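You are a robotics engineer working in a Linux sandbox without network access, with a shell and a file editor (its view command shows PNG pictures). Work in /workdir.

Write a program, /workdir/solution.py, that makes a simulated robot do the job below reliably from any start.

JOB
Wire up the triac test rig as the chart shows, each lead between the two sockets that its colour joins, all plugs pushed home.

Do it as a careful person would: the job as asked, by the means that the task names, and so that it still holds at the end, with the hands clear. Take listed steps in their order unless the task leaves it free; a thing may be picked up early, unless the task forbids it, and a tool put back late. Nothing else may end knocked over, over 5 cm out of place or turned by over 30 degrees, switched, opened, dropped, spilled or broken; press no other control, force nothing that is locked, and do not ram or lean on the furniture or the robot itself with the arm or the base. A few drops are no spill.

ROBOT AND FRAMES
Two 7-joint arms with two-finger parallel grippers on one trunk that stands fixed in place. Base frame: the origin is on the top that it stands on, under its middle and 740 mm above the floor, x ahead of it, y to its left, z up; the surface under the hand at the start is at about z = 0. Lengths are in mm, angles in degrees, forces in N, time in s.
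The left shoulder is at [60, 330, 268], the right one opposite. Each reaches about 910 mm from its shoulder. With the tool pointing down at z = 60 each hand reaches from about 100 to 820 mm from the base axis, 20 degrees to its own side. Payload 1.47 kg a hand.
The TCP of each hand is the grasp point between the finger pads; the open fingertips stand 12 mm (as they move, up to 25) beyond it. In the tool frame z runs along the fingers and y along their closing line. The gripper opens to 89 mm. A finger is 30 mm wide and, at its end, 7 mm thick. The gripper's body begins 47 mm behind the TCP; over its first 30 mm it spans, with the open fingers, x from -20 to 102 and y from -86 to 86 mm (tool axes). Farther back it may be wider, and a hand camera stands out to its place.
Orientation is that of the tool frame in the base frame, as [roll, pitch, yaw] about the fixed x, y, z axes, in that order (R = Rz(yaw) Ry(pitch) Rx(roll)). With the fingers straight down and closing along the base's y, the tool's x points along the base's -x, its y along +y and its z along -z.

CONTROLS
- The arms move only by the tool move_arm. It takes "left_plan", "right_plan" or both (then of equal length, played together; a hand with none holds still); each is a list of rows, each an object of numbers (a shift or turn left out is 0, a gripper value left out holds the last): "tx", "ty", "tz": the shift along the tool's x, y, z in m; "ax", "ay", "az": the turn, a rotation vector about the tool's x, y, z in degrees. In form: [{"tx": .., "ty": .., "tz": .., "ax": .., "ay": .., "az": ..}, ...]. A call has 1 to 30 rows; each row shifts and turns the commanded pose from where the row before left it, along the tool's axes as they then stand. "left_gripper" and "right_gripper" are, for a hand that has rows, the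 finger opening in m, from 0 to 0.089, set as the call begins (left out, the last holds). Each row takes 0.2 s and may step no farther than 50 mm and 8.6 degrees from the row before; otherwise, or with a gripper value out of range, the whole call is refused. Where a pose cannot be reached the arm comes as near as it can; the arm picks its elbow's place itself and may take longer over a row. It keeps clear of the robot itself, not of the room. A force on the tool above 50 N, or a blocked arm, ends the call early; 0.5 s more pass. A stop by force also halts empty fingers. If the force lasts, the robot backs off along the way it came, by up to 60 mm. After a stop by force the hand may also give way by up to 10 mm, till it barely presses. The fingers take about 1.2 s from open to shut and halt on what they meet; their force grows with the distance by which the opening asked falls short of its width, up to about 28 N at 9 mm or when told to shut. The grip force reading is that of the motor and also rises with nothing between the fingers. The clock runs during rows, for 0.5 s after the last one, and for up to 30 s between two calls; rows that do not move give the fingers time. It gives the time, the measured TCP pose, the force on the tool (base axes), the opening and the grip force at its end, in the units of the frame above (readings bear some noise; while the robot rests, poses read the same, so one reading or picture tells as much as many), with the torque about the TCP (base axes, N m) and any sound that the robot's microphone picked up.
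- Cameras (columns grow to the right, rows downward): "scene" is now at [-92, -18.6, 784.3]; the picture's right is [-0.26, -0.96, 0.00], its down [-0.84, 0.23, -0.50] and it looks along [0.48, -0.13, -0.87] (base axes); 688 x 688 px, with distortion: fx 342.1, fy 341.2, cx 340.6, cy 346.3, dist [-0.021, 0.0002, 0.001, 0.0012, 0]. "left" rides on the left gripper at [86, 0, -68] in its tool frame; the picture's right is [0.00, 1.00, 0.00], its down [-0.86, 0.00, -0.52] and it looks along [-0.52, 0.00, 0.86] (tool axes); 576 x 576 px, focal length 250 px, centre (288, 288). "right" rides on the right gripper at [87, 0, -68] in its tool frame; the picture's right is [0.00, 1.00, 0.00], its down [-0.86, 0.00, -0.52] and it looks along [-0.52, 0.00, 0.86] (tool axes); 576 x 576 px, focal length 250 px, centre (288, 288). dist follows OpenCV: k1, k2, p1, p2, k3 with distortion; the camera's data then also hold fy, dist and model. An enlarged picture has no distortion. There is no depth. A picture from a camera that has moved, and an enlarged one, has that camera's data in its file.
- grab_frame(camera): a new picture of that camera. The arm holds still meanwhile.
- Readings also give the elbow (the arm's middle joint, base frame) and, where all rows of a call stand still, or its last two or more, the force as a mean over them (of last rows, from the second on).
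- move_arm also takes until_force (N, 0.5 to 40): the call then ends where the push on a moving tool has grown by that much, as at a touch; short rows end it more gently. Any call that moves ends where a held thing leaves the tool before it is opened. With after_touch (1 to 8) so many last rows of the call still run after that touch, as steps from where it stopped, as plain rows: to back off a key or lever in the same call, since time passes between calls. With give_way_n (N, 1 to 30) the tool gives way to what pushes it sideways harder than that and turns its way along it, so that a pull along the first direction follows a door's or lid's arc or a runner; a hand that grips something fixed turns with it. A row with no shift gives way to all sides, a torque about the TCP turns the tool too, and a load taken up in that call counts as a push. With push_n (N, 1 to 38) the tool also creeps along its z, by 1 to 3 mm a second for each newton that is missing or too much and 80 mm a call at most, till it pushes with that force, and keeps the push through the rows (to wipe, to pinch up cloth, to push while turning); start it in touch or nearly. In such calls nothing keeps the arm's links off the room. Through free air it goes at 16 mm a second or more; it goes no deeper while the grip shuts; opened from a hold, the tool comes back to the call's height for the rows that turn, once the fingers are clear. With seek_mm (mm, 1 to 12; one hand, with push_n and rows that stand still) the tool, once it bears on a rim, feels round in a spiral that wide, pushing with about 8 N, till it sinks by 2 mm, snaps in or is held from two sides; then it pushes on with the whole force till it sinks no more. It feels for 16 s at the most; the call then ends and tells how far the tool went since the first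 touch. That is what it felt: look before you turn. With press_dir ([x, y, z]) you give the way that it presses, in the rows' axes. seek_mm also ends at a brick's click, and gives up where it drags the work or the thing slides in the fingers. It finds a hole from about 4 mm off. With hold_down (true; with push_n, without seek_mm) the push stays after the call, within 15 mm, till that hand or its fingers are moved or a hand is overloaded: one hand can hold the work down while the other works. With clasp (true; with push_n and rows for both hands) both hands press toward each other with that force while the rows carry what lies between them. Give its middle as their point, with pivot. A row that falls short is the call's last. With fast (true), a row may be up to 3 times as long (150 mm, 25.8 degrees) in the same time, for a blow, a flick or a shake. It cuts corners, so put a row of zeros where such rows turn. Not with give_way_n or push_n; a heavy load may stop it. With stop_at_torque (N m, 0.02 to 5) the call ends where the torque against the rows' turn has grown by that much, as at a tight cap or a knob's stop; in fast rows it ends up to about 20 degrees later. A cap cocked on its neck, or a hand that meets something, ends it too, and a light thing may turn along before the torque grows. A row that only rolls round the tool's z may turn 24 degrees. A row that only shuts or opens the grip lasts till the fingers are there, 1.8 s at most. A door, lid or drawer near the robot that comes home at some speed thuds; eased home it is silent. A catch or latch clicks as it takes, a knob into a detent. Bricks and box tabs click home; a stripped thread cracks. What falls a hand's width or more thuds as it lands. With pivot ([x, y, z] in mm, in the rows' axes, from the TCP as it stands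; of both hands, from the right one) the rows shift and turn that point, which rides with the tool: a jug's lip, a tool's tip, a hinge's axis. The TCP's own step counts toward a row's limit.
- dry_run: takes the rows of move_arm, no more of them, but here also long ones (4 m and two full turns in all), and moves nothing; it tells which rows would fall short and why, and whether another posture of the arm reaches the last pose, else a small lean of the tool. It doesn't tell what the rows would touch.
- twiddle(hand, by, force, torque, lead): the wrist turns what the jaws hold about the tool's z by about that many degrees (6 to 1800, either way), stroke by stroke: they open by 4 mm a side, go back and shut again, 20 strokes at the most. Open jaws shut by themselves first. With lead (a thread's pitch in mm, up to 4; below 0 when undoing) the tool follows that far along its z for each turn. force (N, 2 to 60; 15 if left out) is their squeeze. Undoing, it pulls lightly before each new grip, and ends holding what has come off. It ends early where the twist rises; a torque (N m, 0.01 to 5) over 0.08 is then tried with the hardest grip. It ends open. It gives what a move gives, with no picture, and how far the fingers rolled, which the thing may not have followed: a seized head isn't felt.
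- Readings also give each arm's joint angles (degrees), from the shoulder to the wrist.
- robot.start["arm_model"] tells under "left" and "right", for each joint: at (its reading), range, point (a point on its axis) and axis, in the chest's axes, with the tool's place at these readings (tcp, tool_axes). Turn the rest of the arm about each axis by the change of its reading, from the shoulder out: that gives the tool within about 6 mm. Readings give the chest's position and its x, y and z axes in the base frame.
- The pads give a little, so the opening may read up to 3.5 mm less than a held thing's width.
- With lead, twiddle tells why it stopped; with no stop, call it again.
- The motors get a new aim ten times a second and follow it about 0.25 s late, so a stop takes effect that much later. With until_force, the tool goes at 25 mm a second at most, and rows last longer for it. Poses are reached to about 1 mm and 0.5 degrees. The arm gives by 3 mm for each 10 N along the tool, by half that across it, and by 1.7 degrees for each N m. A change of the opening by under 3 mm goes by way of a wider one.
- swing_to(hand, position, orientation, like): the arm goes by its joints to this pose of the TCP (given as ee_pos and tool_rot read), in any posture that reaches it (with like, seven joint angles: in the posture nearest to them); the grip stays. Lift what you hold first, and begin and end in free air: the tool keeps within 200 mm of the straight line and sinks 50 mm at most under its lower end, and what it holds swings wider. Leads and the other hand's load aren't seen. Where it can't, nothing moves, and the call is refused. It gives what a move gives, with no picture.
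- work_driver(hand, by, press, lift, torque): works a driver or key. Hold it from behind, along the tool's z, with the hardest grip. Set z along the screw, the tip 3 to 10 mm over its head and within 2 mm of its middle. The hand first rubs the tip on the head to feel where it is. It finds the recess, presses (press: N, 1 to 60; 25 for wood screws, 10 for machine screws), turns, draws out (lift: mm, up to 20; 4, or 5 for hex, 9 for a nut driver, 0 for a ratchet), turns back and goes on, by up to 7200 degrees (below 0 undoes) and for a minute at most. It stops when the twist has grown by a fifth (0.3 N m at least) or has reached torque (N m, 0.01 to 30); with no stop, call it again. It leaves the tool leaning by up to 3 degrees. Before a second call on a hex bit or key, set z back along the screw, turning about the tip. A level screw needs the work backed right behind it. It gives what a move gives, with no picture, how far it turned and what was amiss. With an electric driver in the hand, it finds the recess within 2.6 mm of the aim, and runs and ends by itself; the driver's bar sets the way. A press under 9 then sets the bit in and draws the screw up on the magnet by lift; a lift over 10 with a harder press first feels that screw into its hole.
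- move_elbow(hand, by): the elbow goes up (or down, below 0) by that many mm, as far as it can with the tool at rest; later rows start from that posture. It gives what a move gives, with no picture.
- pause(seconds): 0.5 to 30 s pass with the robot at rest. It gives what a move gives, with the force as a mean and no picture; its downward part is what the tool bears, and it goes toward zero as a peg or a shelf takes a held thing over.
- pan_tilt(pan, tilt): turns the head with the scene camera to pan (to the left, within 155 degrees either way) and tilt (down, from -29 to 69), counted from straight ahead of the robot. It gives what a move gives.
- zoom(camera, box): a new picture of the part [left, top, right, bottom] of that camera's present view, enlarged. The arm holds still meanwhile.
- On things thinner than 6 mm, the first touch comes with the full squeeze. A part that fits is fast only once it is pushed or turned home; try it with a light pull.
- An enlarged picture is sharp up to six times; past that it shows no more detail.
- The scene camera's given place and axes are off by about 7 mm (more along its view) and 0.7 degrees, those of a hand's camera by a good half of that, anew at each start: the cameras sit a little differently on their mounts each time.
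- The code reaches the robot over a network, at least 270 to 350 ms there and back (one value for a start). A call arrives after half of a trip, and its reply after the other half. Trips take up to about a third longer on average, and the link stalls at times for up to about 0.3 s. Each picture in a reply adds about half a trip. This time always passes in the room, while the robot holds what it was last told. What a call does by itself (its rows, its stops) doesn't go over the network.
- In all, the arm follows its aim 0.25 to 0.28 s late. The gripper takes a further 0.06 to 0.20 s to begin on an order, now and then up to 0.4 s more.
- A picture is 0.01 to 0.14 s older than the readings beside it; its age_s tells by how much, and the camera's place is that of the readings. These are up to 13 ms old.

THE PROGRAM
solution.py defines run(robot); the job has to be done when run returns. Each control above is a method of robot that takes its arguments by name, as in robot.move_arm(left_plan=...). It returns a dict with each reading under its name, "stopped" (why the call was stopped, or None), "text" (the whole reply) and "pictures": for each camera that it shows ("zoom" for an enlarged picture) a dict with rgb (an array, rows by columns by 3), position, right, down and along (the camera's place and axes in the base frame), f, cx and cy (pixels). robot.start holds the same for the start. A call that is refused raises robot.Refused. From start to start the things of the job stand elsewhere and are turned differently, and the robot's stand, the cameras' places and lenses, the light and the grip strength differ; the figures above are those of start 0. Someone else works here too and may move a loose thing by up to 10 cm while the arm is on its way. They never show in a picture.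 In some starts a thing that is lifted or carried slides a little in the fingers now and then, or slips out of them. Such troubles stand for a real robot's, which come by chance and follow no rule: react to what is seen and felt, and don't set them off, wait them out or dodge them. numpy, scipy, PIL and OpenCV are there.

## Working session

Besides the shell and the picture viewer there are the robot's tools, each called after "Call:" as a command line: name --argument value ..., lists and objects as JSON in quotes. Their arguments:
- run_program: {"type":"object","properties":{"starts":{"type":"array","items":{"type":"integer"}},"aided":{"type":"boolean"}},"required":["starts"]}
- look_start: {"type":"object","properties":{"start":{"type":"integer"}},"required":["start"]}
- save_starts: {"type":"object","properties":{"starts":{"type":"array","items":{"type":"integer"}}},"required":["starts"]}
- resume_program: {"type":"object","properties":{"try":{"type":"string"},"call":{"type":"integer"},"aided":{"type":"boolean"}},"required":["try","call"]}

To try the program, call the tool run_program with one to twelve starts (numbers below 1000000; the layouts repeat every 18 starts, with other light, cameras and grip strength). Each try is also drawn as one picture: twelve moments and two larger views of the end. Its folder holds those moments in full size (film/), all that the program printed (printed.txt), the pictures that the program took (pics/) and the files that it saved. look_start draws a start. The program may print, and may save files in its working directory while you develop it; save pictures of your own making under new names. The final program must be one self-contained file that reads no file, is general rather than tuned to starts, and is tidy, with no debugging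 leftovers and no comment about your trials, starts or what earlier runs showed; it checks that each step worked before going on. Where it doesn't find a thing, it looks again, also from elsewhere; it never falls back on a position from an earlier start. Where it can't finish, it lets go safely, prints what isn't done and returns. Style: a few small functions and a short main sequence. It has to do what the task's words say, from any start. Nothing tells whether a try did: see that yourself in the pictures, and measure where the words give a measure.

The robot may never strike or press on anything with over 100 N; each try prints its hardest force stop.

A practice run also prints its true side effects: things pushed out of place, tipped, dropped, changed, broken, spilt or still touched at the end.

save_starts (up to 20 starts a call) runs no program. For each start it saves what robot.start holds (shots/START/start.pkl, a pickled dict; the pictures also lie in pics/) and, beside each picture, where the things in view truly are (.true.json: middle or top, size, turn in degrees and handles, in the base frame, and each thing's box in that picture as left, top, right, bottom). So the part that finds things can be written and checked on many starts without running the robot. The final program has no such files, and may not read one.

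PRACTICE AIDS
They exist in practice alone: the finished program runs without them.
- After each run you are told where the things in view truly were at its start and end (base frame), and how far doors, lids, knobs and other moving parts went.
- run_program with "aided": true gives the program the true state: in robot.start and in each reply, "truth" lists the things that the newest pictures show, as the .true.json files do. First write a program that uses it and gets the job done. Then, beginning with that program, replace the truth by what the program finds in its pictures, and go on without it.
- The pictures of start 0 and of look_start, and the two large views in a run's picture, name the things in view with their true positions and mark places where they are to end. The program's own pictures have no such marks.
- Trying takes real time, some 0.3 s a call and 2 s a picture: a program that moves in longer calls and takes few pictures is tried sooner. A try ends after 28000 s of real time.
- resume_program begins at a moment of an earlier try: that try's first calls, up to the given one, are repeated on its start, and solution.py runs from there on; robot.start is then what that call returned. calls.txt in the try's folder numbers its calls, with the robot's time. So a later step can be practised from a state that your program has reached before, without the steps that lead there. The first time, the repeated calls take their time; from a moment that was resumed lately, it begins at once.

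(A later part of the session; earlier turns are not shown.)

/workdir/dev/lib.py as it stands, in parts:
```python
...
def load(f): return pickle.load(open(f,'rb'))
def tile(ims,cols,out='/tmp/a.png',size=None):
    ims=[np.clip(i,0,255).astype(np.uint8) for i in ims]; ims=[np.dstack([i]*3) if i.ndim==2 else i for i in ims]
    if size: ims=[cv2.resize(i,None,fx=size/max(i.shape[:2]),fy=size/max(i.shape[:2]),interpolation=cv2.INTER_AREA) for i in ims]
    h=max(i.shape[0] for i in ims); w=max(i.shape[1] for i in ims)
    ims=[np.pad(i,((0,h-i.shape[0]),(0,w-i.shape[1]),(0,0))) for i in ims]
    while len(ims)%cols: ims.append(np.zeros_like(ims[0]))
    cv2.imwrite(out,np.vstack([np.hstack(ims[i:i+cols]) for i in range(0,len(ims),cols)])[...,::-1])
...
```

```bash
cd /workdir && cat > dev/h.py <<'E'
# h.py run cols size start:callno ... (head pictures; callno 'e' = last)
import sys,cv2,numpy as np,glob,os
run=sys.argv[1]; cols=int(sys.argv[2]); size=int(sys.argv[3]); ims=[]
if os.path.exists('/tmp/a.png'): os.remove('/tmp/a.png')
for t in sys.argv[4:]:
    k,t=t.split(':'); fs=sorted(glob.glob(f'/workdir/runs/{run}_start{k}/h[0-9]*.png'))
    sel=[fs[-1]] if t=='e' else [f for f in fs if t in f.split('/')[-1]] if not t.isdigit() else [next((f for f in fs if int(f.split('/')[-1][1:5])>=int(t)),fs[-1])]
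    for f in sel:
        im=cv2.imread(f); n=im.shape[0]; im=cv2.resize(im[n//8:-n//8,n//8:-n//8],(size,size),interpolation=cv2.INTER_AREA); im=cv2.convertScaleAbs(im,alpha=1.3); cv2.putText(im,k+':'+f.split('/')[-1][1:-4],(4,18),0,.6,(0,0,255),2); ims.append(im)
while len(ims)%cols: ims.append(ims[0]*0)
cv2.imwrite('/tmp/a.png',np.vstack([np.hstack(ims[i:i+cols]) for i in range(0,len(ims),cols)]))
E
python dev/h.py 018 5 380 0:red 1:purple 2:purple 3:purple 4:green 5:purple 7:black 9:yellow 14:purple 15:green
```

```text
(no output)
```

View /tmp/a.png

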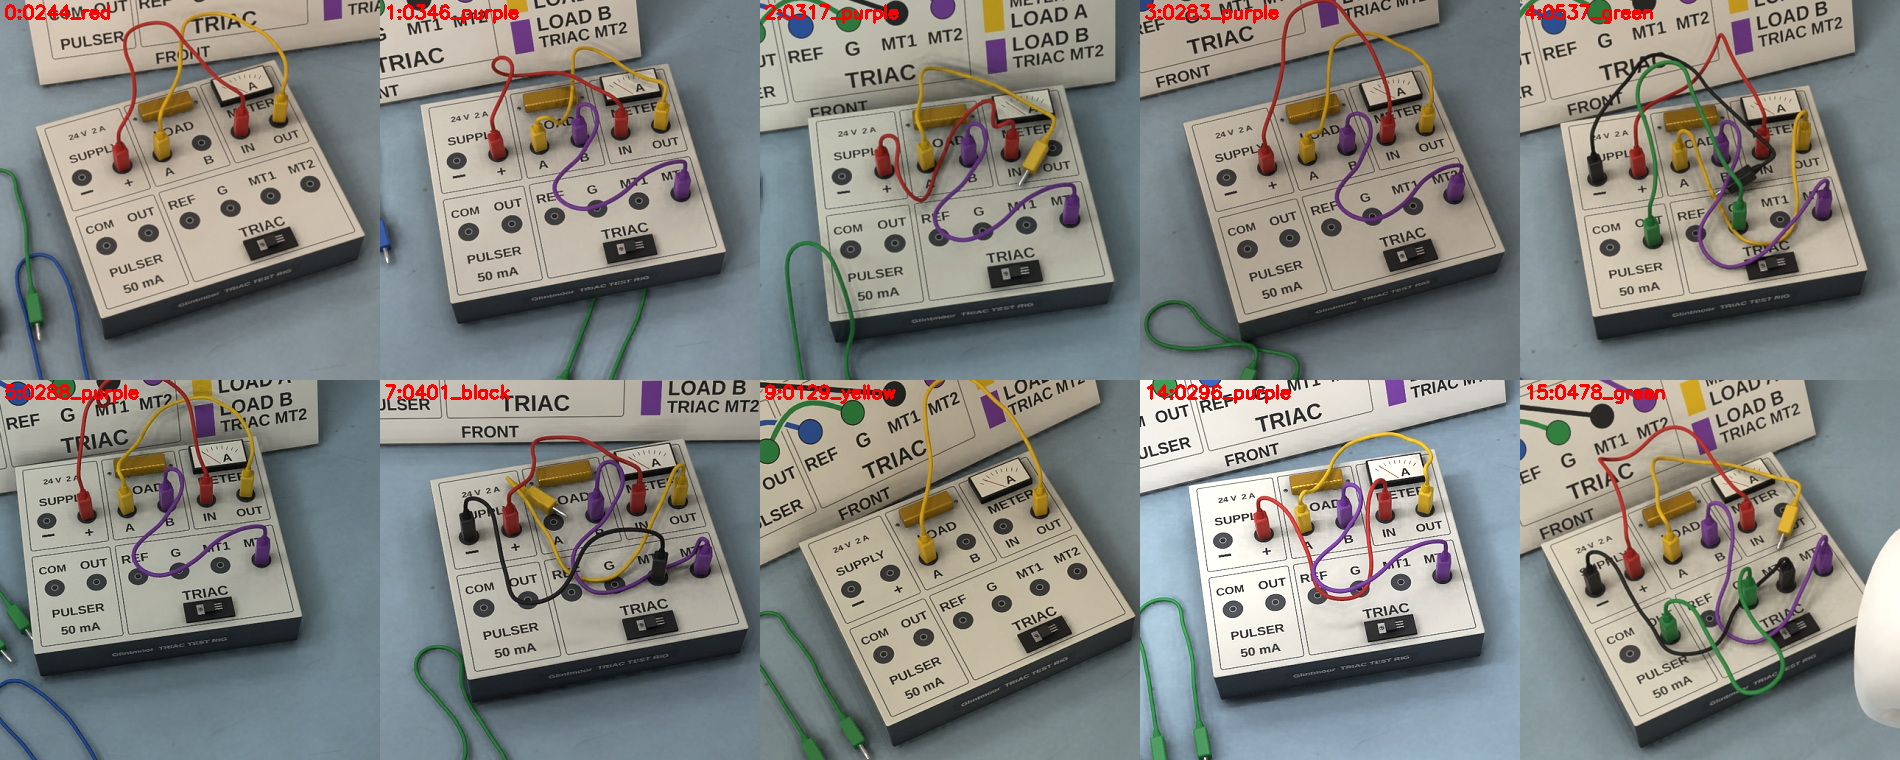

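```bash
cd /workdir; ls; wc -l src/*
```

```text
dev
pics
runs
shots
solution.py
src
start0
  150 src/a_geom.py
  185 src/b_arm.py
  111 src/c_view.py
  184 src/d_cell.py
  114 src/e_plug.py
   93 src/f_look.py
   85 src/g_pick.py
  246 src/h_catch.py
   72 src/i_main.py
 1240 total
```

```bash
cd /workdir; cat src/a_geom.py src/b_arm.py
```

```text
"""Wire up the triac test rig as its chart shows. Lengths in mm, angles in degrees, forces in N."""
from collections import namedtuple
from contextlib import suppress
from functools import cached_property
from itertools import product

import cv2
import numpy as np
from scipy import ndimage
from scipy.optimize import least_squares, linear_sum_assignment
from scipy.spatial.transform import Rotation
from scipy.special import expit

X, Y, Z = np.eye(3)
DOWN = np.diag([-1.0, 1.0, -1.0])

Pose = namedtuple("Pose", "at axes")
Box = namedtuple("Box", "at axes half")


class Setback(Exception):
    """A step did not work out; the caller makes things safe and tries again."""


# ---------------------------------------------------------------- geometry

def unit(v):
    return v / np.linalg.norm(v, axis=-1, keepdims=True)


def length(v):
    return float(np.linalg.norm(v))


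def heading_of(v):
    return float(np.degrees(np.arctan2(v[1], v[0])))


def spin(vector):
    """Rotation matrix of a rotation vector in radians."""
    return cv2.Rodrigues(np.asarray(vector, float))[0]


def turn(axis, degrees):
    return spin(axis * np.radians(degrees))


def twist(axes):
    """Rotation vector, in radians, of a rotation matrix."""
    return cv2.Rodrigues(axes)[0].ravel()


def shifted(pose, by):
    return Pose(pose.at + by, pose.axes)


def compose(frame, pose):
    """A pose given in a frame, in the axes that the frame is given in."""
    return Pose(frame.at + frame.axes @ pose.at, frame.axes @ pose.axes)


def inverse(pose):
    return Pose(-pose.at @ pose.axes, pose.axes.T)


def backed(pose, by):
    """A tool's pose drawn back along its fingers."""
    return shifted(pose, -by * pose.axes[:, 2])


def raised(pose, height):
    return shifted(pose, (height - pose.at[2]) * Z)


def orbited(pose, spot, axis, degrees):
    return compose(Pose(spot, turn(axis, degrees)), shifted(pose, -spot))


def in_step(ways, step, swing=8.0):
    """Fill in ways of equally many poses with straight lines, in equally many steps of at most step mm."""
    paths = [way[:1] for way in ways]
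    for goals in list(zip(*ways))[1:]:
        moves = [(goal.at - path[-1].at, twist(path[-1].axes.T @ goal.axes)) for path, goal in zip(paths, goals)]
        n = int(max(max(length(shift) / step, np.degrees(length(roll)) / swing) for shift, roll in moves)) + 1
        for path, (shift, roll) in zip(paths, moves):
            at, axes = path[-1]
            path += [Pose(at + shift * k / n, axes @ spin(roll * k / n)) for k in range(1, n + 1)]
    return paths


def rows_along(path):
    """The rows of move_arm that lead from each pose to the next."""
    steps = [np.r_[(b.at - a.at) @ a.axes / 1000, np.degrees(twist(a.axes.T @ b.axes))] for a, b in zip(path, path[1:])]
    return [dict(zip(("tx", "ty", "tz", "ax", "ay", "az"), step.tolist())) for step in steps]


def gaps(points, boxes):
    """Signed distance of each point to the nearest box."""
    nearest = np.full(points.shape[:-1], 1e4)
    for box in boxes:
        d = np.abs((points - box.at) @ box.axes) - box.half
        nearest = np.minimum(nearest, np.linalg.norm(np.maximum(d, 0), axis=-1) + np.minimum(d.max(-1), 0))
    return nearest


# ---------------------------------------------------------------- the robot's body

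# The right arm with all joints at zero, from its shoulder; the left arm is its mirror image.
SHOULDER = np.array([60.0, -330.0, 268.0])
JOINTS = np.array([[0, 0, 0], [0, 0, 0], [0, 0, 293], [52.5, 0, 293], [-25, 0, 635.5], [-25, 0, 635.5],
                   [-101, 0, 732.5]])
TCP = Pose(np.array([-101, 0, 882.3]), np.diag([-1.0, -1.0, 1.0]))
LOW = np.array([-172, -110, -172, 5, -172, -90, -172])
HIGH = np.array([172, 112, 172, 172, 172, 170, 172])
# Balls that cover the arm: link, x, y, z, radius.
ARM_BALLS = np.array([
    [0, 0, 0, -10, 66], [1, 0, 52, 0, 60], [1, 0, 50, 70, 58], [1, 0, 15, 140, 56], [2, 5, 0, 215, 56],
    [2, 52, -20, 293, 58], [3, 52, 15, 293, 56], [3, 52, -78, 293, 62], [3, 25, -75, 350, 54],
    [3, -20, -55, 395, 52], [3, -25, 10, 395, 54], [3, -25, -5, 465, 48], [4, -25, -8, 530, 48],
    [4, -25, -40, 585, 48], [4, -25, -45, 635, 47], [5, -25, 10, 635, 48], [5, -95, 0, 625, 50],
    [5, -101, 0, 680, 48], [6, -101, 0, 735, 44]], float)
FOREARM = 12


def hand_balls(opening):
    """Balls that cover the hand, in tool axes: x, y, z, radius."""
    balls = [(90, 0, -82, 25), (60, 0, -105, 14), (-43, 0, -92, 18), (-43, 0, -110, 18)]
    balls += [(5, y, z, 28) for y in (-27, 0, 27) for z in (-73, -105)]
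    balls += [(x, y, -56, 11) for x in (-13, 23) for y in (-44, -22, 0, 22, 44)]
    for s in (-1, 1):
        y = opening / 2
        balls += [(x, s * (y + 3.5), z, 4) for x in (-11.5, 0, 11.5) for z in (22, 13)]
        balls += [(x, s * (y + 6), z, 7) for x in (-8.5, 8.5) for z in (4, -8)]
        balls += [(0, s * (y + dy), z, 15) for dy, z in ((10, -22), (25, -33), (38, -44))]
    return np.array(balls, float)


def apart(balls, others):
    """Least gap between two sets of balls, posture by posture."""
    d = np.linalg.norm(balls[:, :, None, :3] - others[:, None, :, :3], axis=-1)
    return (d - balls[:, :, None, 3] - others[:, None, :, 3]).min()


COLUMN = np.array([(60, -330, z, 62) for z in (20, 80, 140, 200)], float)
POLE = [Box(np.array([-70.0, 0, 430]), turn(Y, -10.5), np.array([22, 22, 360])),
        Box(np.array([0.0, 0, 65]), np.eye(3), np.array([52, 40, 70]))]
CAMERA = np.array([86.0, 0, -68])
CAMERA_AXES = np.array([[0, 1, 0], [-0.857, 0, -0.516], [-0.516, 0, 0.857]])
OPEN = 26.0
REST = {"left": np.array([5.0, -25, 0, 100, 0, 105, -150]), "right": np.array([-45.0, -22, 32, 55, 12, 115, 150])}


class Arm:
    """One arm: its model, its readings and its moves."""

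    def __init__(self, cell, side):
        self.cell, self.side = cell, side
        self.mirror = np.array([1, 1 if side == "right" else -1, 1])
        self.joint_axes = [Y if i % 2 else Z * self.mirror[1] for i in range(7)]
        self.camera_fix, self.white = np.zeros(6), 1.0
        self.outward = 75 if side == "left" else 285  # the heading toward the arm's own side of the rig
        self.hold = None    # the tool's pose in the frame of the plug that it holds
        self.ready = False  # whether that hold will do for plugging in

    def read(self, name):
        return np.array(self.cell.reply[f"{self.side}_{name}"], float)

    @property
    def pose(self):
        return Pose(self.read("ee_pos"), Rotation.from_euler("xyz", self.read("tool_rot"), True).as_matrix())

    @property
    def joints(self):
        return self.read("joint angles")

    @property
    def other(self):
        return self.cell.right if self is self.cell.left else self.cell.left

    @property
    def plug(self):
        return compose(self.pose, inverse(self.hold))

    def carrying(self, *plugs):
        """The tool's poses that put the held plug in these poses."""
        return [compose(plug, self.hold) for plug in plugs]

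    def links(self, q):
        """Origin and axes of each link, and the tool's pose."""
        at, axes, frames = SHOULDER * self.mirror, np.eye(3), []
        for point, axis, angle in zip(JOINTS, self.joint_axes, q):
            turned = axes @ turn(axis, angle)
            at, axes = at + (axes - turned) @ point, turned
            frames.append(Pose(at, axes))
        return frames, Pose(at + axes @ TCP.at, axes @ TCP.axes)

    def jacobian(self, frames, tool):
        axes = np.array([f.axes @ a for f, a in zip(frames, self.joint_axes)])
        levers = np.array([tool.at - f.at - f.axes @ p for f, p in zip(frames, JOINTS)]) / 1000
        return np.c_[np.cross(axes, levers), axes].T

    def solve(self, q, goal, rounds=6):
        """The posture that takes the tool to goal with the least joint motion from q, or None."""
        for _ in range(rounds):
            frames, tool = self.links(q)
            miss = np.r_[(goal.at - tool.at) / 1000, twist(goal.axes @ tool.axes.T)]
            if length(miss) < 1e-3:
                return q
            jac = self.jacobian(frames, tool)
            step = jac.T @ np.linalg.solve(jac @ jac.T + 1e-4 * np.eye(6), miss)
            q = q + np.degrees(step) * min(1.0, 0.5 / np.abs(step).max())
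        return None

    def balls(self, q, opening):
        """The balls of arm and hand in a posture, in the base frame."""
        frames, tool = self.links(q)
        arm = [frames[int(b[0])].at + frames[int(b[0])].axes @ (b[1:4] * self.mirror) for b in ARM_BALLS]
        hand = hand_balls(opening)
        return np.c_[np.r_[arm, tool.at + hand[:, :3] @ tool.axes.T], np.r_[ARM_BALLS[:, 4], hand[:, 3]]]

    def room(self, postures, opening=OPEN, beside=None):
        """The least spare room in these postures, with the other arm as it stands or in the postures beside."""
        if any(q is None or (q < LOW).any() or (q > HIGH).any() for q in postures + (beside or [])):
            return -1e3
        other = self.other
        balls = np.array([self.balls(q, opening) for q in postures])
        bodies = np.array([np.r_[other.balls(q, OPEN), COLUMN * np.r_[other.mirror, 1]] for q in beside or [other.joints]])
        own = np.concatenate([balls[:, :5], np.tile(COLUMN * np.r_[self.mirror, 1], (len(balls), 1, 1))], 1)
        spare = gaps(balls[..., :3], self.cell.obstacles()) - balls[..., 3]
        return min(spare[:, :len(ARM_BALLS)].min() - 8, apart(balls, bodies) - 20,
                   apart(balls[:, FOREARM:], own) - 15, 35 if spare.min() > 0 else spare.min())

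    def follow(self, q, path):
        """The postures that the arm will pass through from q along a path; None from where it falls short."""
        postures = []
        for goal in path:
            reached = None if q is None else self.solve(q, goal)
            q = reached if reached is not None and np.abs(reached - q).max() < 22 else None
            postures.append(q)
        return postures

    def swivels(self):
        """Chains of postures that move the elbow and leave the tool where it is, the shortest first."""
        yield [self.joints]
        idle = np.linalg.svd(self.jacobian(*self.links(self.joints)))[2][-1]
        chains = [([self.joints], 30 * idle), ([self.joints], -30 * idle)]
        for chain, step in chains:
            q = self.solve(chain[-1] + step, self.pose)
            if len(chain) < 5 and self.room([q]) > 0:
                chains.append((chain + [q], 30 * unit(q - chain[-1])))
                yield chain + [q]

    def postures(self, goal):
        """Postures that reach goal with room to spare, the most comfortable first."""
        reach = (goal.at - 250 * goal.axes[:, 2]) * self.mirror - SHOULDER
        upright = turn(Z, heading_of(reach)) @ turn(Y, length(reach[:2]) / 8 - 50)
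        found = []
        for swivel in (1, -12, 12, -24, 24, -40, 40):
            shoulder = Rotation.from_matrix(turn(unit(reach), swivel) @ upright).as_euler("ZYZ", True)
            q = np.r_[shoulder if abs(shoulder[2]) < 90 else shoulder * [1, -1, 1] + [180, 0, 180], 105, 0, 70, 0]
            rest = self.links(q)[1].axes.T @ goal.axes
            q[6] = self.mirror[1] * np.degrees(np.arctan2(rest[1, 0] - rest[0, 1], rest[0, 0] + rest[1, 1]))
            q = self.solve(q, goal, 30)
            if q is not None:
                q = (q + 180) % 360 - 180
                room = self.room([q])
                if room > 0:
                    found.append(((abs(q[2]) + abs(q[4])) / 2 + 3 * max(abs(q[6]) - 150, 0) - 3 * room, q))
        return [q for _, q in sorted(found, key=lambda item: item[0])]

    def entries(self, way, opening=OPEN):
        """The postures at the first of these poses from which the arm can go on through the others."""
        path, = in_step([way], 25)
        return (q for q in self.postures(way[0]) if self.room(self.follow(q, path), opening) > 0)

    def can_swing(self, start, goal):
        return self.room(list(np.linspace(start, goal, 14)[1:])) > min(0, self.room([start]) - 1)

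    def swing(self, postures):
        """Go by the joints to the first of the postures that can be reached, if need be by way of rest."""
        for vias, q in product(([], [REST[self.side]]), postures):
            stops = [self.joints] + vias + [q]
            if all(self.can_swing(a, b) for a, b in zip(stops, stops[1:])) and all(map(self.swing_to, stops[1:])):
                return
        raise Setback(f"the {self.side} arm finds no way")

    def swing_to(self, q):
        if np.abs(q - self.joints).max() < 2:
            return True
        goal = self.links(q)[1]
        angles = Rotation.from_matrix(goal.axes).as_euler("xyz", True)
        try:
            self.cell.call("swing_to", hand=self.side, position=goal.at.tolist(), orientation=angles.tolist(),
                           like=np.asarray(q, float).tolist())
        except Setback:
            return False
        return True

    def rest(self):
        self.swing([REST[self.side]])

    def reach(self, goals):
        """Swing to the first of the tool's poses that can be reached."""
        for postures in filter(None, map(self.postures, goals)):
            with suppress(Setback):
                return self.swing(postures)
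        raise Setback(f"the {self.side} arm cannot get there")

    def play(self, rows, **options):
        return self.cell.play({self: rows}, **options)

    def move(self, *way, **options):
        return self.cell.move({self: list(way)}, **options)

    def grip(self, opening):
        self.play([{}], **{f"{self.side}_gripper": opening / 1000})

    def holds(self):
        return 2.5 < self.read("opening") < 30 and self.read("gripper_force") > 10

    def snap(self, spot, half):
        """A picture from the hand's camera, enlarged to half mm round a spot."""
        self.play([{}])
        at, axes = self.pose
        eye = dict(zip(("right", "down", "along"), CAMERA_AXES @ axes.T), position=at + axes @ CAMERA,
                   f=250.0, cx=288, cy=288)
        picture = self.cell.zoom(self.side, View(eye, self.camera_fix), 576, spot, half)
        return View(picture, self.camera_fix, white=self.white)


def looking(spot, distance, yaws=(0, 30, -30, 60), leans=(0, 15, -15, 30), tilt=0):
    """Poses of the tool that have the spot in the middle of the camera's free view."""
    for lean, yaw in product(leans, yaws):
        axes = turn(Z, yaw) @ turn(Y, lean) @ turn(X, tilt) @ DOWN
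        yield Pose(spot - axes @ (CAMERA + distance * np.array([-0.17, 0, 0.98])), axes)
```

```bash
cd /workdir; cat src/c_view.py src/d_cell.py
```

```text
# ---------------------------------------------------------------- pictures

# Hues are log(red / green) and log(blue / green), with the rig's panel taken as white.
HUES = {"red": (0.96, 0.01), "yellow": (0.21, -1.24), "green": (-0.82, -0.51), "blue": (-0.45, 0.64),
        "purple": (0.54, 0.86)}
BLACK_HUE, TABLE_HUE = np.array([-0.02, 0.06]), np.array([-0.15, 0.15])
COLOURS = [*HUES, "black"]


class View:
    """A picture with its camera; fix is the camera's error, as a shift and a turn in its own axes."""

    def __init__(self, picture, fix=np.zeros(6), on_hand=True, white=1.0):
        self.picture, self.on_hand, self.white = picture, on_hand, white
        self.f, self.middle = picture["f"], np.array([picture["cx"], picture["cy"]]) - 0.5
        self.correct(fix)

    def correct(self, fix):
        axes = np.array([self.picture[k] for k in ("right", "down", "along")], float).T
        self.at, self.axes = self.picture["position"] + axes @ fix[:3], axes @ spin(np.radians(fix[3:]))

    def slopes(self, points):
        d = (points - self.at) @ self.axes
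        return d[..., :2] / np.maximum(d[..., 2:], 1.0)

    def sees(self, points):
        """Whether the points are in the picture and clear of the hand's own fingers."""
        slopes = self.slopes(points)
        pixels = slopes * self.f + self.middle
        inside = ((pixels > 1) & (pixels < self.picture["rgb"].shape[0] - 2)).all(-1)
        return inside & (slopes[..., 1] < 0.06) if self.on_hand else inside

    def sample(self, image, points):
        """The image's values at points given as rows by columns by 3."""
        pixels = (self.slopes(points) * self.f + self.middle).astype(np.float32)
        return cv2.remap(image, pixels, None, cv2.INTER_LINEAR, borderMode=cv2.BORDER_REPLICATE)

    def colours(self, points):
        return self.sample(self.picture["rgb"], points).astype(np.float32)

    @cached_property
    def likeness(self):
        """How much each pixel looks like each lead's colour and like the table, from 0 to 1."""
        rgb = cv2.GaussianBlur(self.picture["rgb"].astype(np.float32), (0, 0), 0.9) / self.white + 0.01
        hue = np.log(rgb[..., ::2] / rgb[..., 1:2])
        maps = {"table": ramp(np.linalg.norm(hue - TABLE_HUE, axis=-1), 0.14, 0.07)}
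        tint = hue - TABLE_HUE / 2
        strength = np.linalg.norm(tint, axis=-1)
        for colour, pure in HUES.items():
            pure = pure - TABLE_HUE / 2
            along = tint @ unit(pure)
            maps[colour] = ramp(along / length(pure), 0.25, 0.65) * ramp(along / (strength + 1e-6), 0.82, 0.92)
        bright = rgb.max(-1)
        around = cv2.morphologyEx(bright, cv2.MORPH_CLOSE, np.ones((int(40 * self.f / self.at[2]) | 1,) * 2, np.uint8))
        bluish = np.maximum((hue - BLACK_HUE) @ unit(TABLE_HUE - BLACK_HUE), 0)
        maps["black"] = ramp(bright / around + 1.6 * bluish, 0.7, 0.52) * ramp(strength, 0.33, 0.23)
        maps["table"] *= 1 - maps["black"]
        return {name: image.astype(np.float32) for name, image in maps.items()}

    def like(self, name, points):
        return self.sample(self.likeness[name], points) * self.sees(points)


def ramp(value, zero, one):
    return np.clip((value - zero) / (one - zero), 0, 1)


def sheet(middle, up, left, half, pitch):
    """Points over a flat patch, laid out like a picture of it."""
    rows, columns = (np.arange(h, -h, -pitch) for h in half)
    return middle + rows[:, None, None] * up + columns[None, :, None] * left


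def disc(diameter):
    n = int(diameter) | 1
    return cv2.getStructuringElement(cv2.MORPH_ELLIPSE, (n, n))


def round_marks(view, points, diameter):
    """The middles of the round dark or coloured marks on a pale flat patch."""
    pitch = length(points[0, 1] - points[0, 0])
    size = diameter / pitch
    grey = cv2.GaussianBlur(view.colours(points).min(-1), (0, 0), 0.6 / pitch)
    paper = cv2.morphologyEx(grey, cv2.MORPH_CLOSE, np.ones((int(size * 1.7) | 1,) * 2, np.uint8))
    ink = ndimage.binary_fill_holes(grey < 0.62 * paper) if diameter < 20 else grey < 0.62 * paper
    ink = cv2.morphologyEx((ink & view.sees(points)).astype(np.uint8), cv2.MORPH_OPEN, disc(size * 0.6))
    _, _, stats, middles = cv2.connectedComponentsWithStats(ink)
    good = (np.abs(np.log(stats[:, 2:4] / size)) < 0.35).all(1)
    down, across = points[1, 0] - points[0, 0], points[0, 1] - points[0, 0]
    return points[0, 0] + middles[good, 1:] * down + middles[good, :1] * across


def two_rows(marks, up, left, pitch):
    """The twelve marks that stand like the sockets, the back row first and from the left; or None."""
    terms = np.array([(1, row, column) for row in (0, 1) for column in range(6)], float)
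    best, least = None, 0.08 * pitch
    for first, last in product(marks, marks):
        step = (last - first) / 5
        if not (0.8 < length(step) / pitch < 1.25 and -step @ left > 0.7 * length(step)):
            continue
        back = np.cross(np.cross(up, left), step)
        chosen = terms @ [first, -1.95 * back, step]
        for _ in range(2):
            found = marks[np.linalg.norm(chosen[:, None] - marks, axis=-1).argmin(1)]
            chosen = terms @ np.linalg.lstsq(terms, found, rcond=None)[0]
        miss = np.linalg.norm(chosen - found, axis=1).max()
        if miss < least and 1.6 < length(found[6] - found[0]) / length(step) < 2.3:
            best, least = found, miss
    return best


# ---------------------------------------------------------------- the work place

PANEL = 48.0
SOCKETS = np.array([(u, v, 0.0) for u in (35, -40) for v in (95, 57, 19, -19, -57, -95)])
CHART_LEAN, CHART_ROWS = 30.0, np.repeat([163.5, 88.5], 6)
CELL = 2.0
FLOOR = sheet(np.array([370.0, -130, 2]), X, Y, (350, 640), CELL)


class Cell:
    """The robot and all that it has learnt about its work place."""

    def __init__(self, robot):
        self.robot, self.reply = robot, robot.start
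        self.arms = self.left, self.right = Arm(self, "left"), Arm(self, "right")
        self.head = robot.start["pictures"]["scene"]
        self.wall, self.rig, self.chart = -1e3, None, None
        self.wiring = {}   # colour: its two sockets, the left one first
        self.plugged = {}  # socket: the heading, on the rig, of the plug in it
        self.hints = {colour: [] for colour in COLOURS}
        self.covered = np.ones(FLOOR.shape[:2], bool)
        self.chance, self.setbacks = np.random.default_rng(0), 0

    def call(self, name, **arguments):
        try:
            self.reply = {**self.reply, **getattr(self.robot, name)(**arguments)}
        except self.robot.Refused as why:
            raise Setback(f"{name} was refused: {why}") from why
        return self.reply

    def play(self, plans, **options):
        """Run each arm's rows and tell whether they ran to their end; a stop that was not asked for is a setback."""
        for k in range(0, max(map(len, plans.values())), 30):
            part = {f"{arm.side}_plan": rows[k:k + 30] for arm, rows in plans.items()}
            stopped = self.call("move_arm", **part, **options)["stopped"]
            if stopped and not options:
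                raise Setback(stopped)
            if stopped:
                return False
        return True

    def move(self, ways, step=36.0, **options):
        """Move the tools together along straight lines, easing into the last poses."""
        paths = in_step([[arm.pose] + way for arm, way in ways.items()], step)
        ends = in_step([path[-2:] for path in paths], step / 2.5, 4)
        return self.play({arm: rows_along(path[:-2] + end) + [{}] for arm, path, end in zip(ways, paths, ends)}, **options)

    def make_room(self, ways, opening=OPEN):
        """Tell whether the tools can go these ways together, and move the elbows if that is what it takes."""
        chains, tracks = {}, {}
        for arm, path in zip(ways, in_step([[arm.pose] + way for arm, way in ways.items()], 25)):
            for chains[arm] in arm.swivels():
                tracks[arm] = arm.follow(chains[arm][-1], path[1:])
                if arm.room(tracks[arm], opening, tracks.get(arm.other, [REST[arm.other.side]])
                            if arm.other in ways else None) > 0:
                    break
            else:
                return False
        return all(arm.swing_to(q) for arm in ways for q in chains[arm][1:])

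    def zoom(self, camera, view, size, spot, half):
        ring = spot + half * np.array([turn(Z, angle) @ X for angle in range(0, 360, 30)])
        pixels = np.clip(view.slopes(ring) * view.f + view.middle, 0, size)
        reach = max(np.ptp(pixels, axis=0).max() / 2, size / 12)
        middle = np.clip((pixels.min(0) + pixels.max(0)) / 2, reach, size - reach)
        box = np.rint(np.r_[middle - reach, middle + reach]).astype(int).tolist()
        return self.call("zoom", camera=camera, box=box)["pictures"]["zoom"]

    def head_view(self, spot, half):
        return View(self.zoom("scene", View(self.head), len(self.head["rgb"]), spot, half), on_hand=False)

    def whim(self):
        """A random cost that grows with a lead's setbacks, so that a try that failed is not simply repeated."""
        return self.chance.normal(0, 10 * min(self.setbacks, 3))

    def on_rig(self, points):
        return self.rig.at + np.asarray(points, float) @ self.rig.axes.T

    def socket(self, number):
        return self.on_rig(SOCKETS[number])

    def empty(self, colour):
        return [number for number in self.wiring[colour] if number not in self.plugged]

    def obstacles(self):
        big = np.full(3, 2000.0)
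        boxes = [Box(at, np.eye(3), big) for at in (-2000 * Z, (self.wall - 2000) * Y, 2720 * X)] + POLE
        if self.rig:
            parts = [((0, 0, -24), (106, 121, 24)), ((90, 0, 0), (16, 121, 13)), ((-82, -38, 0), (14, 24, 13))]
            parts += [(SOCKETS[number], half) for number in self.plugged for half in ((7, 7, 28), (3, 3, 36))]
            boxes += [Box(self.on_rig(at), self.rig.axes, np.array(half)) for at, half in parts]
        return boxes + [self.chart] * bool(self.chart)


def find_wall(view):
    """Where the table ends at the wall on the right: the sharpest step from bluish to pale."""
    points = sheet(np.array([350.0, -600, 0]), X, Y, (250, 230), 2.0)
    colours = view.colours(points) + 4
    blueness = np.ma.array(np.log(colours[..., 2] / colours[..., 0]), mask=~view.sees(points))
    steps = np.ma.convolve(np.ma.median(blueness, 0), np.repeat([-1.0, 1.0], 8), "same")
    return points[0, 10 + steps[10:-10].argmax(), 1]


def see_sockets(view, middle, half, pitch):
    return two_rows(round_marks(view, sheet(middle, X, Y, half, pitch), 17.5), X, Y, 38.0)


def rows_pose(marks):
    """The middle of twelve marks, and level axes with y along their rows."""
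    left = SOCKETS[:, 1] @ marks
    return Pose(marks.mean(0), turn(Z, np.degrees(np.arctan2(-left[0], left[1]))))


def panel_white(cell, view):
    return np.median(view.colours(sheet(cell.rig.at, X, Y, (60, 100), 4)), (0, 1))


def calibrate(sightings, rig, rig_known):
    """Fit a camera's error, and the rig's pose unless it is known, to (view, sockets seen) pairs."""
    seen = [view.slopes(sockets) for view, sockets in sightings]

    def moved(p):
        return Pose(rig.at + np.r_[p[6:8], 0], rig.axes @ turn(Z, p[8]))

    def misses(p):
        at, axes = moved(p)
        for view, _ in sightings:
            view.correct(p[:6])
        rays = [(view.slopes(at + SOCKETS @ axes.T) - s).ravel() / 0.001 for (view, _), s in zip(sightings, seen)]
        return np.concatenate(rays + [p[:6] / [5, 5, 12, 0.6, 0.6, 0.6], p[6:] / (0.001 if rig_known else 50)])

    fit = least_squares(misses, np.zeros(9))
    misses(fit.x)
    return fit.x[:6], moved(fit.x)


def read_chart(cell, view, dots):
    """Note where the chart stands and which two sockets each colour joins on it."""
    rays = dots - view.at
    dots = view.at + rays * ((CHART_ROWS - view.at[2]) / rays[:, 2])[:, None]
    at, axes = rows_pose(dots)
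    axes = axes @ turn(Y, CHART_LEAN)
    cell.chart = Box(at + axes @ [40, -62.5, 8], axes, np.array([45, 218, 162]))
    patch = sheet(np.zeros(3), axes[:, 2], axes[:, 1], (7, 7), 1.0)
    rgb = np.array([np.median(view.colours(dot + patch), (0, 1)) for dot in dots]) / panel_white(cell, view) + 0.01
    hues = np.log(rgb[:, ::2] / rgb[:, 1:2])
    wanted = np.repeat([*HUES.values(), BLACK_HUE], 2, axis=0)
    _, sockets = linear_sum_assignment(np.linalg.norm(wanted[:, None] - hues, axis=-1) ** 2)
    for colour, pair in zip(COLOURS, sockets.reshape(6, 2).tolist()):
        cell.wiring[colour] = sorted(pair, key=lambda number: -SOCKETS[number, 1])


def find_rig_and_chart(cell):
    """Find both with the head's camera; where that fails, turn the head and look again."""
    up = turn(Y, CHART_LEAN) @ Z
    for pan, tilt in product((-15, -30, 0), (58, 48)):
        view = cell.head_view(np.array([520.0, -100, 80]), 430)
        sockets = see_sockets(view, np.array([380.0, -160, PANEL]), (220, 340), 1.0)
        dots = two_rows(round_marks(view, sheet(np.array([590.0, -100, 125]), up, Y, (260, 420), 1.5), 24), up, Y, 45)
        if sockets is not None and dots is not None:
            cell.rig = compose(rows_pose(sockets), Pose(-SOCKETS.mean(0), np.eye(3)))
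            return read_chart(cell, view, dots)
        cell.call("pan_tilt", pan=pan, tilt=tilt)
        cell.head = cell.call("grab_frame", camera="scene")["pictures"]["scene"]
    raise Setback("the rig and its chart are not to be seen")


def adjust_camera(cell, arm):
    """See the sockets from several sides: that tells the camera's error and, the first time, the rig's exact pose."""
    sightings, spot = [], cell.rig.at
    arm.other.rest()
    for poses in (looking(spot, 330, tilt=20), looking(spot, 190), looking(spot, 280, tilt=-22),
                  looking(spot, 280, (90, 60, 30, 0), (35, 25))):
        with suppress(Setback):
            arm.reach(poses)
            view = arm.snap(spot, 130)
            sockets = see_sockets(view, spot, (110, 150), 0.5)
            sightings += [(view, sockets)] * (sockets is not None)
    if len(sightings) < 2:
        raise Setback(f"the {arm.side} camera does not see the sockets")
    arm.camera_fix, cell.rig = calibrate(sightings, cell.rig, rig_known=arm is cell.right)
    arm.white = panel_white(cell, sightings[0][0])
```

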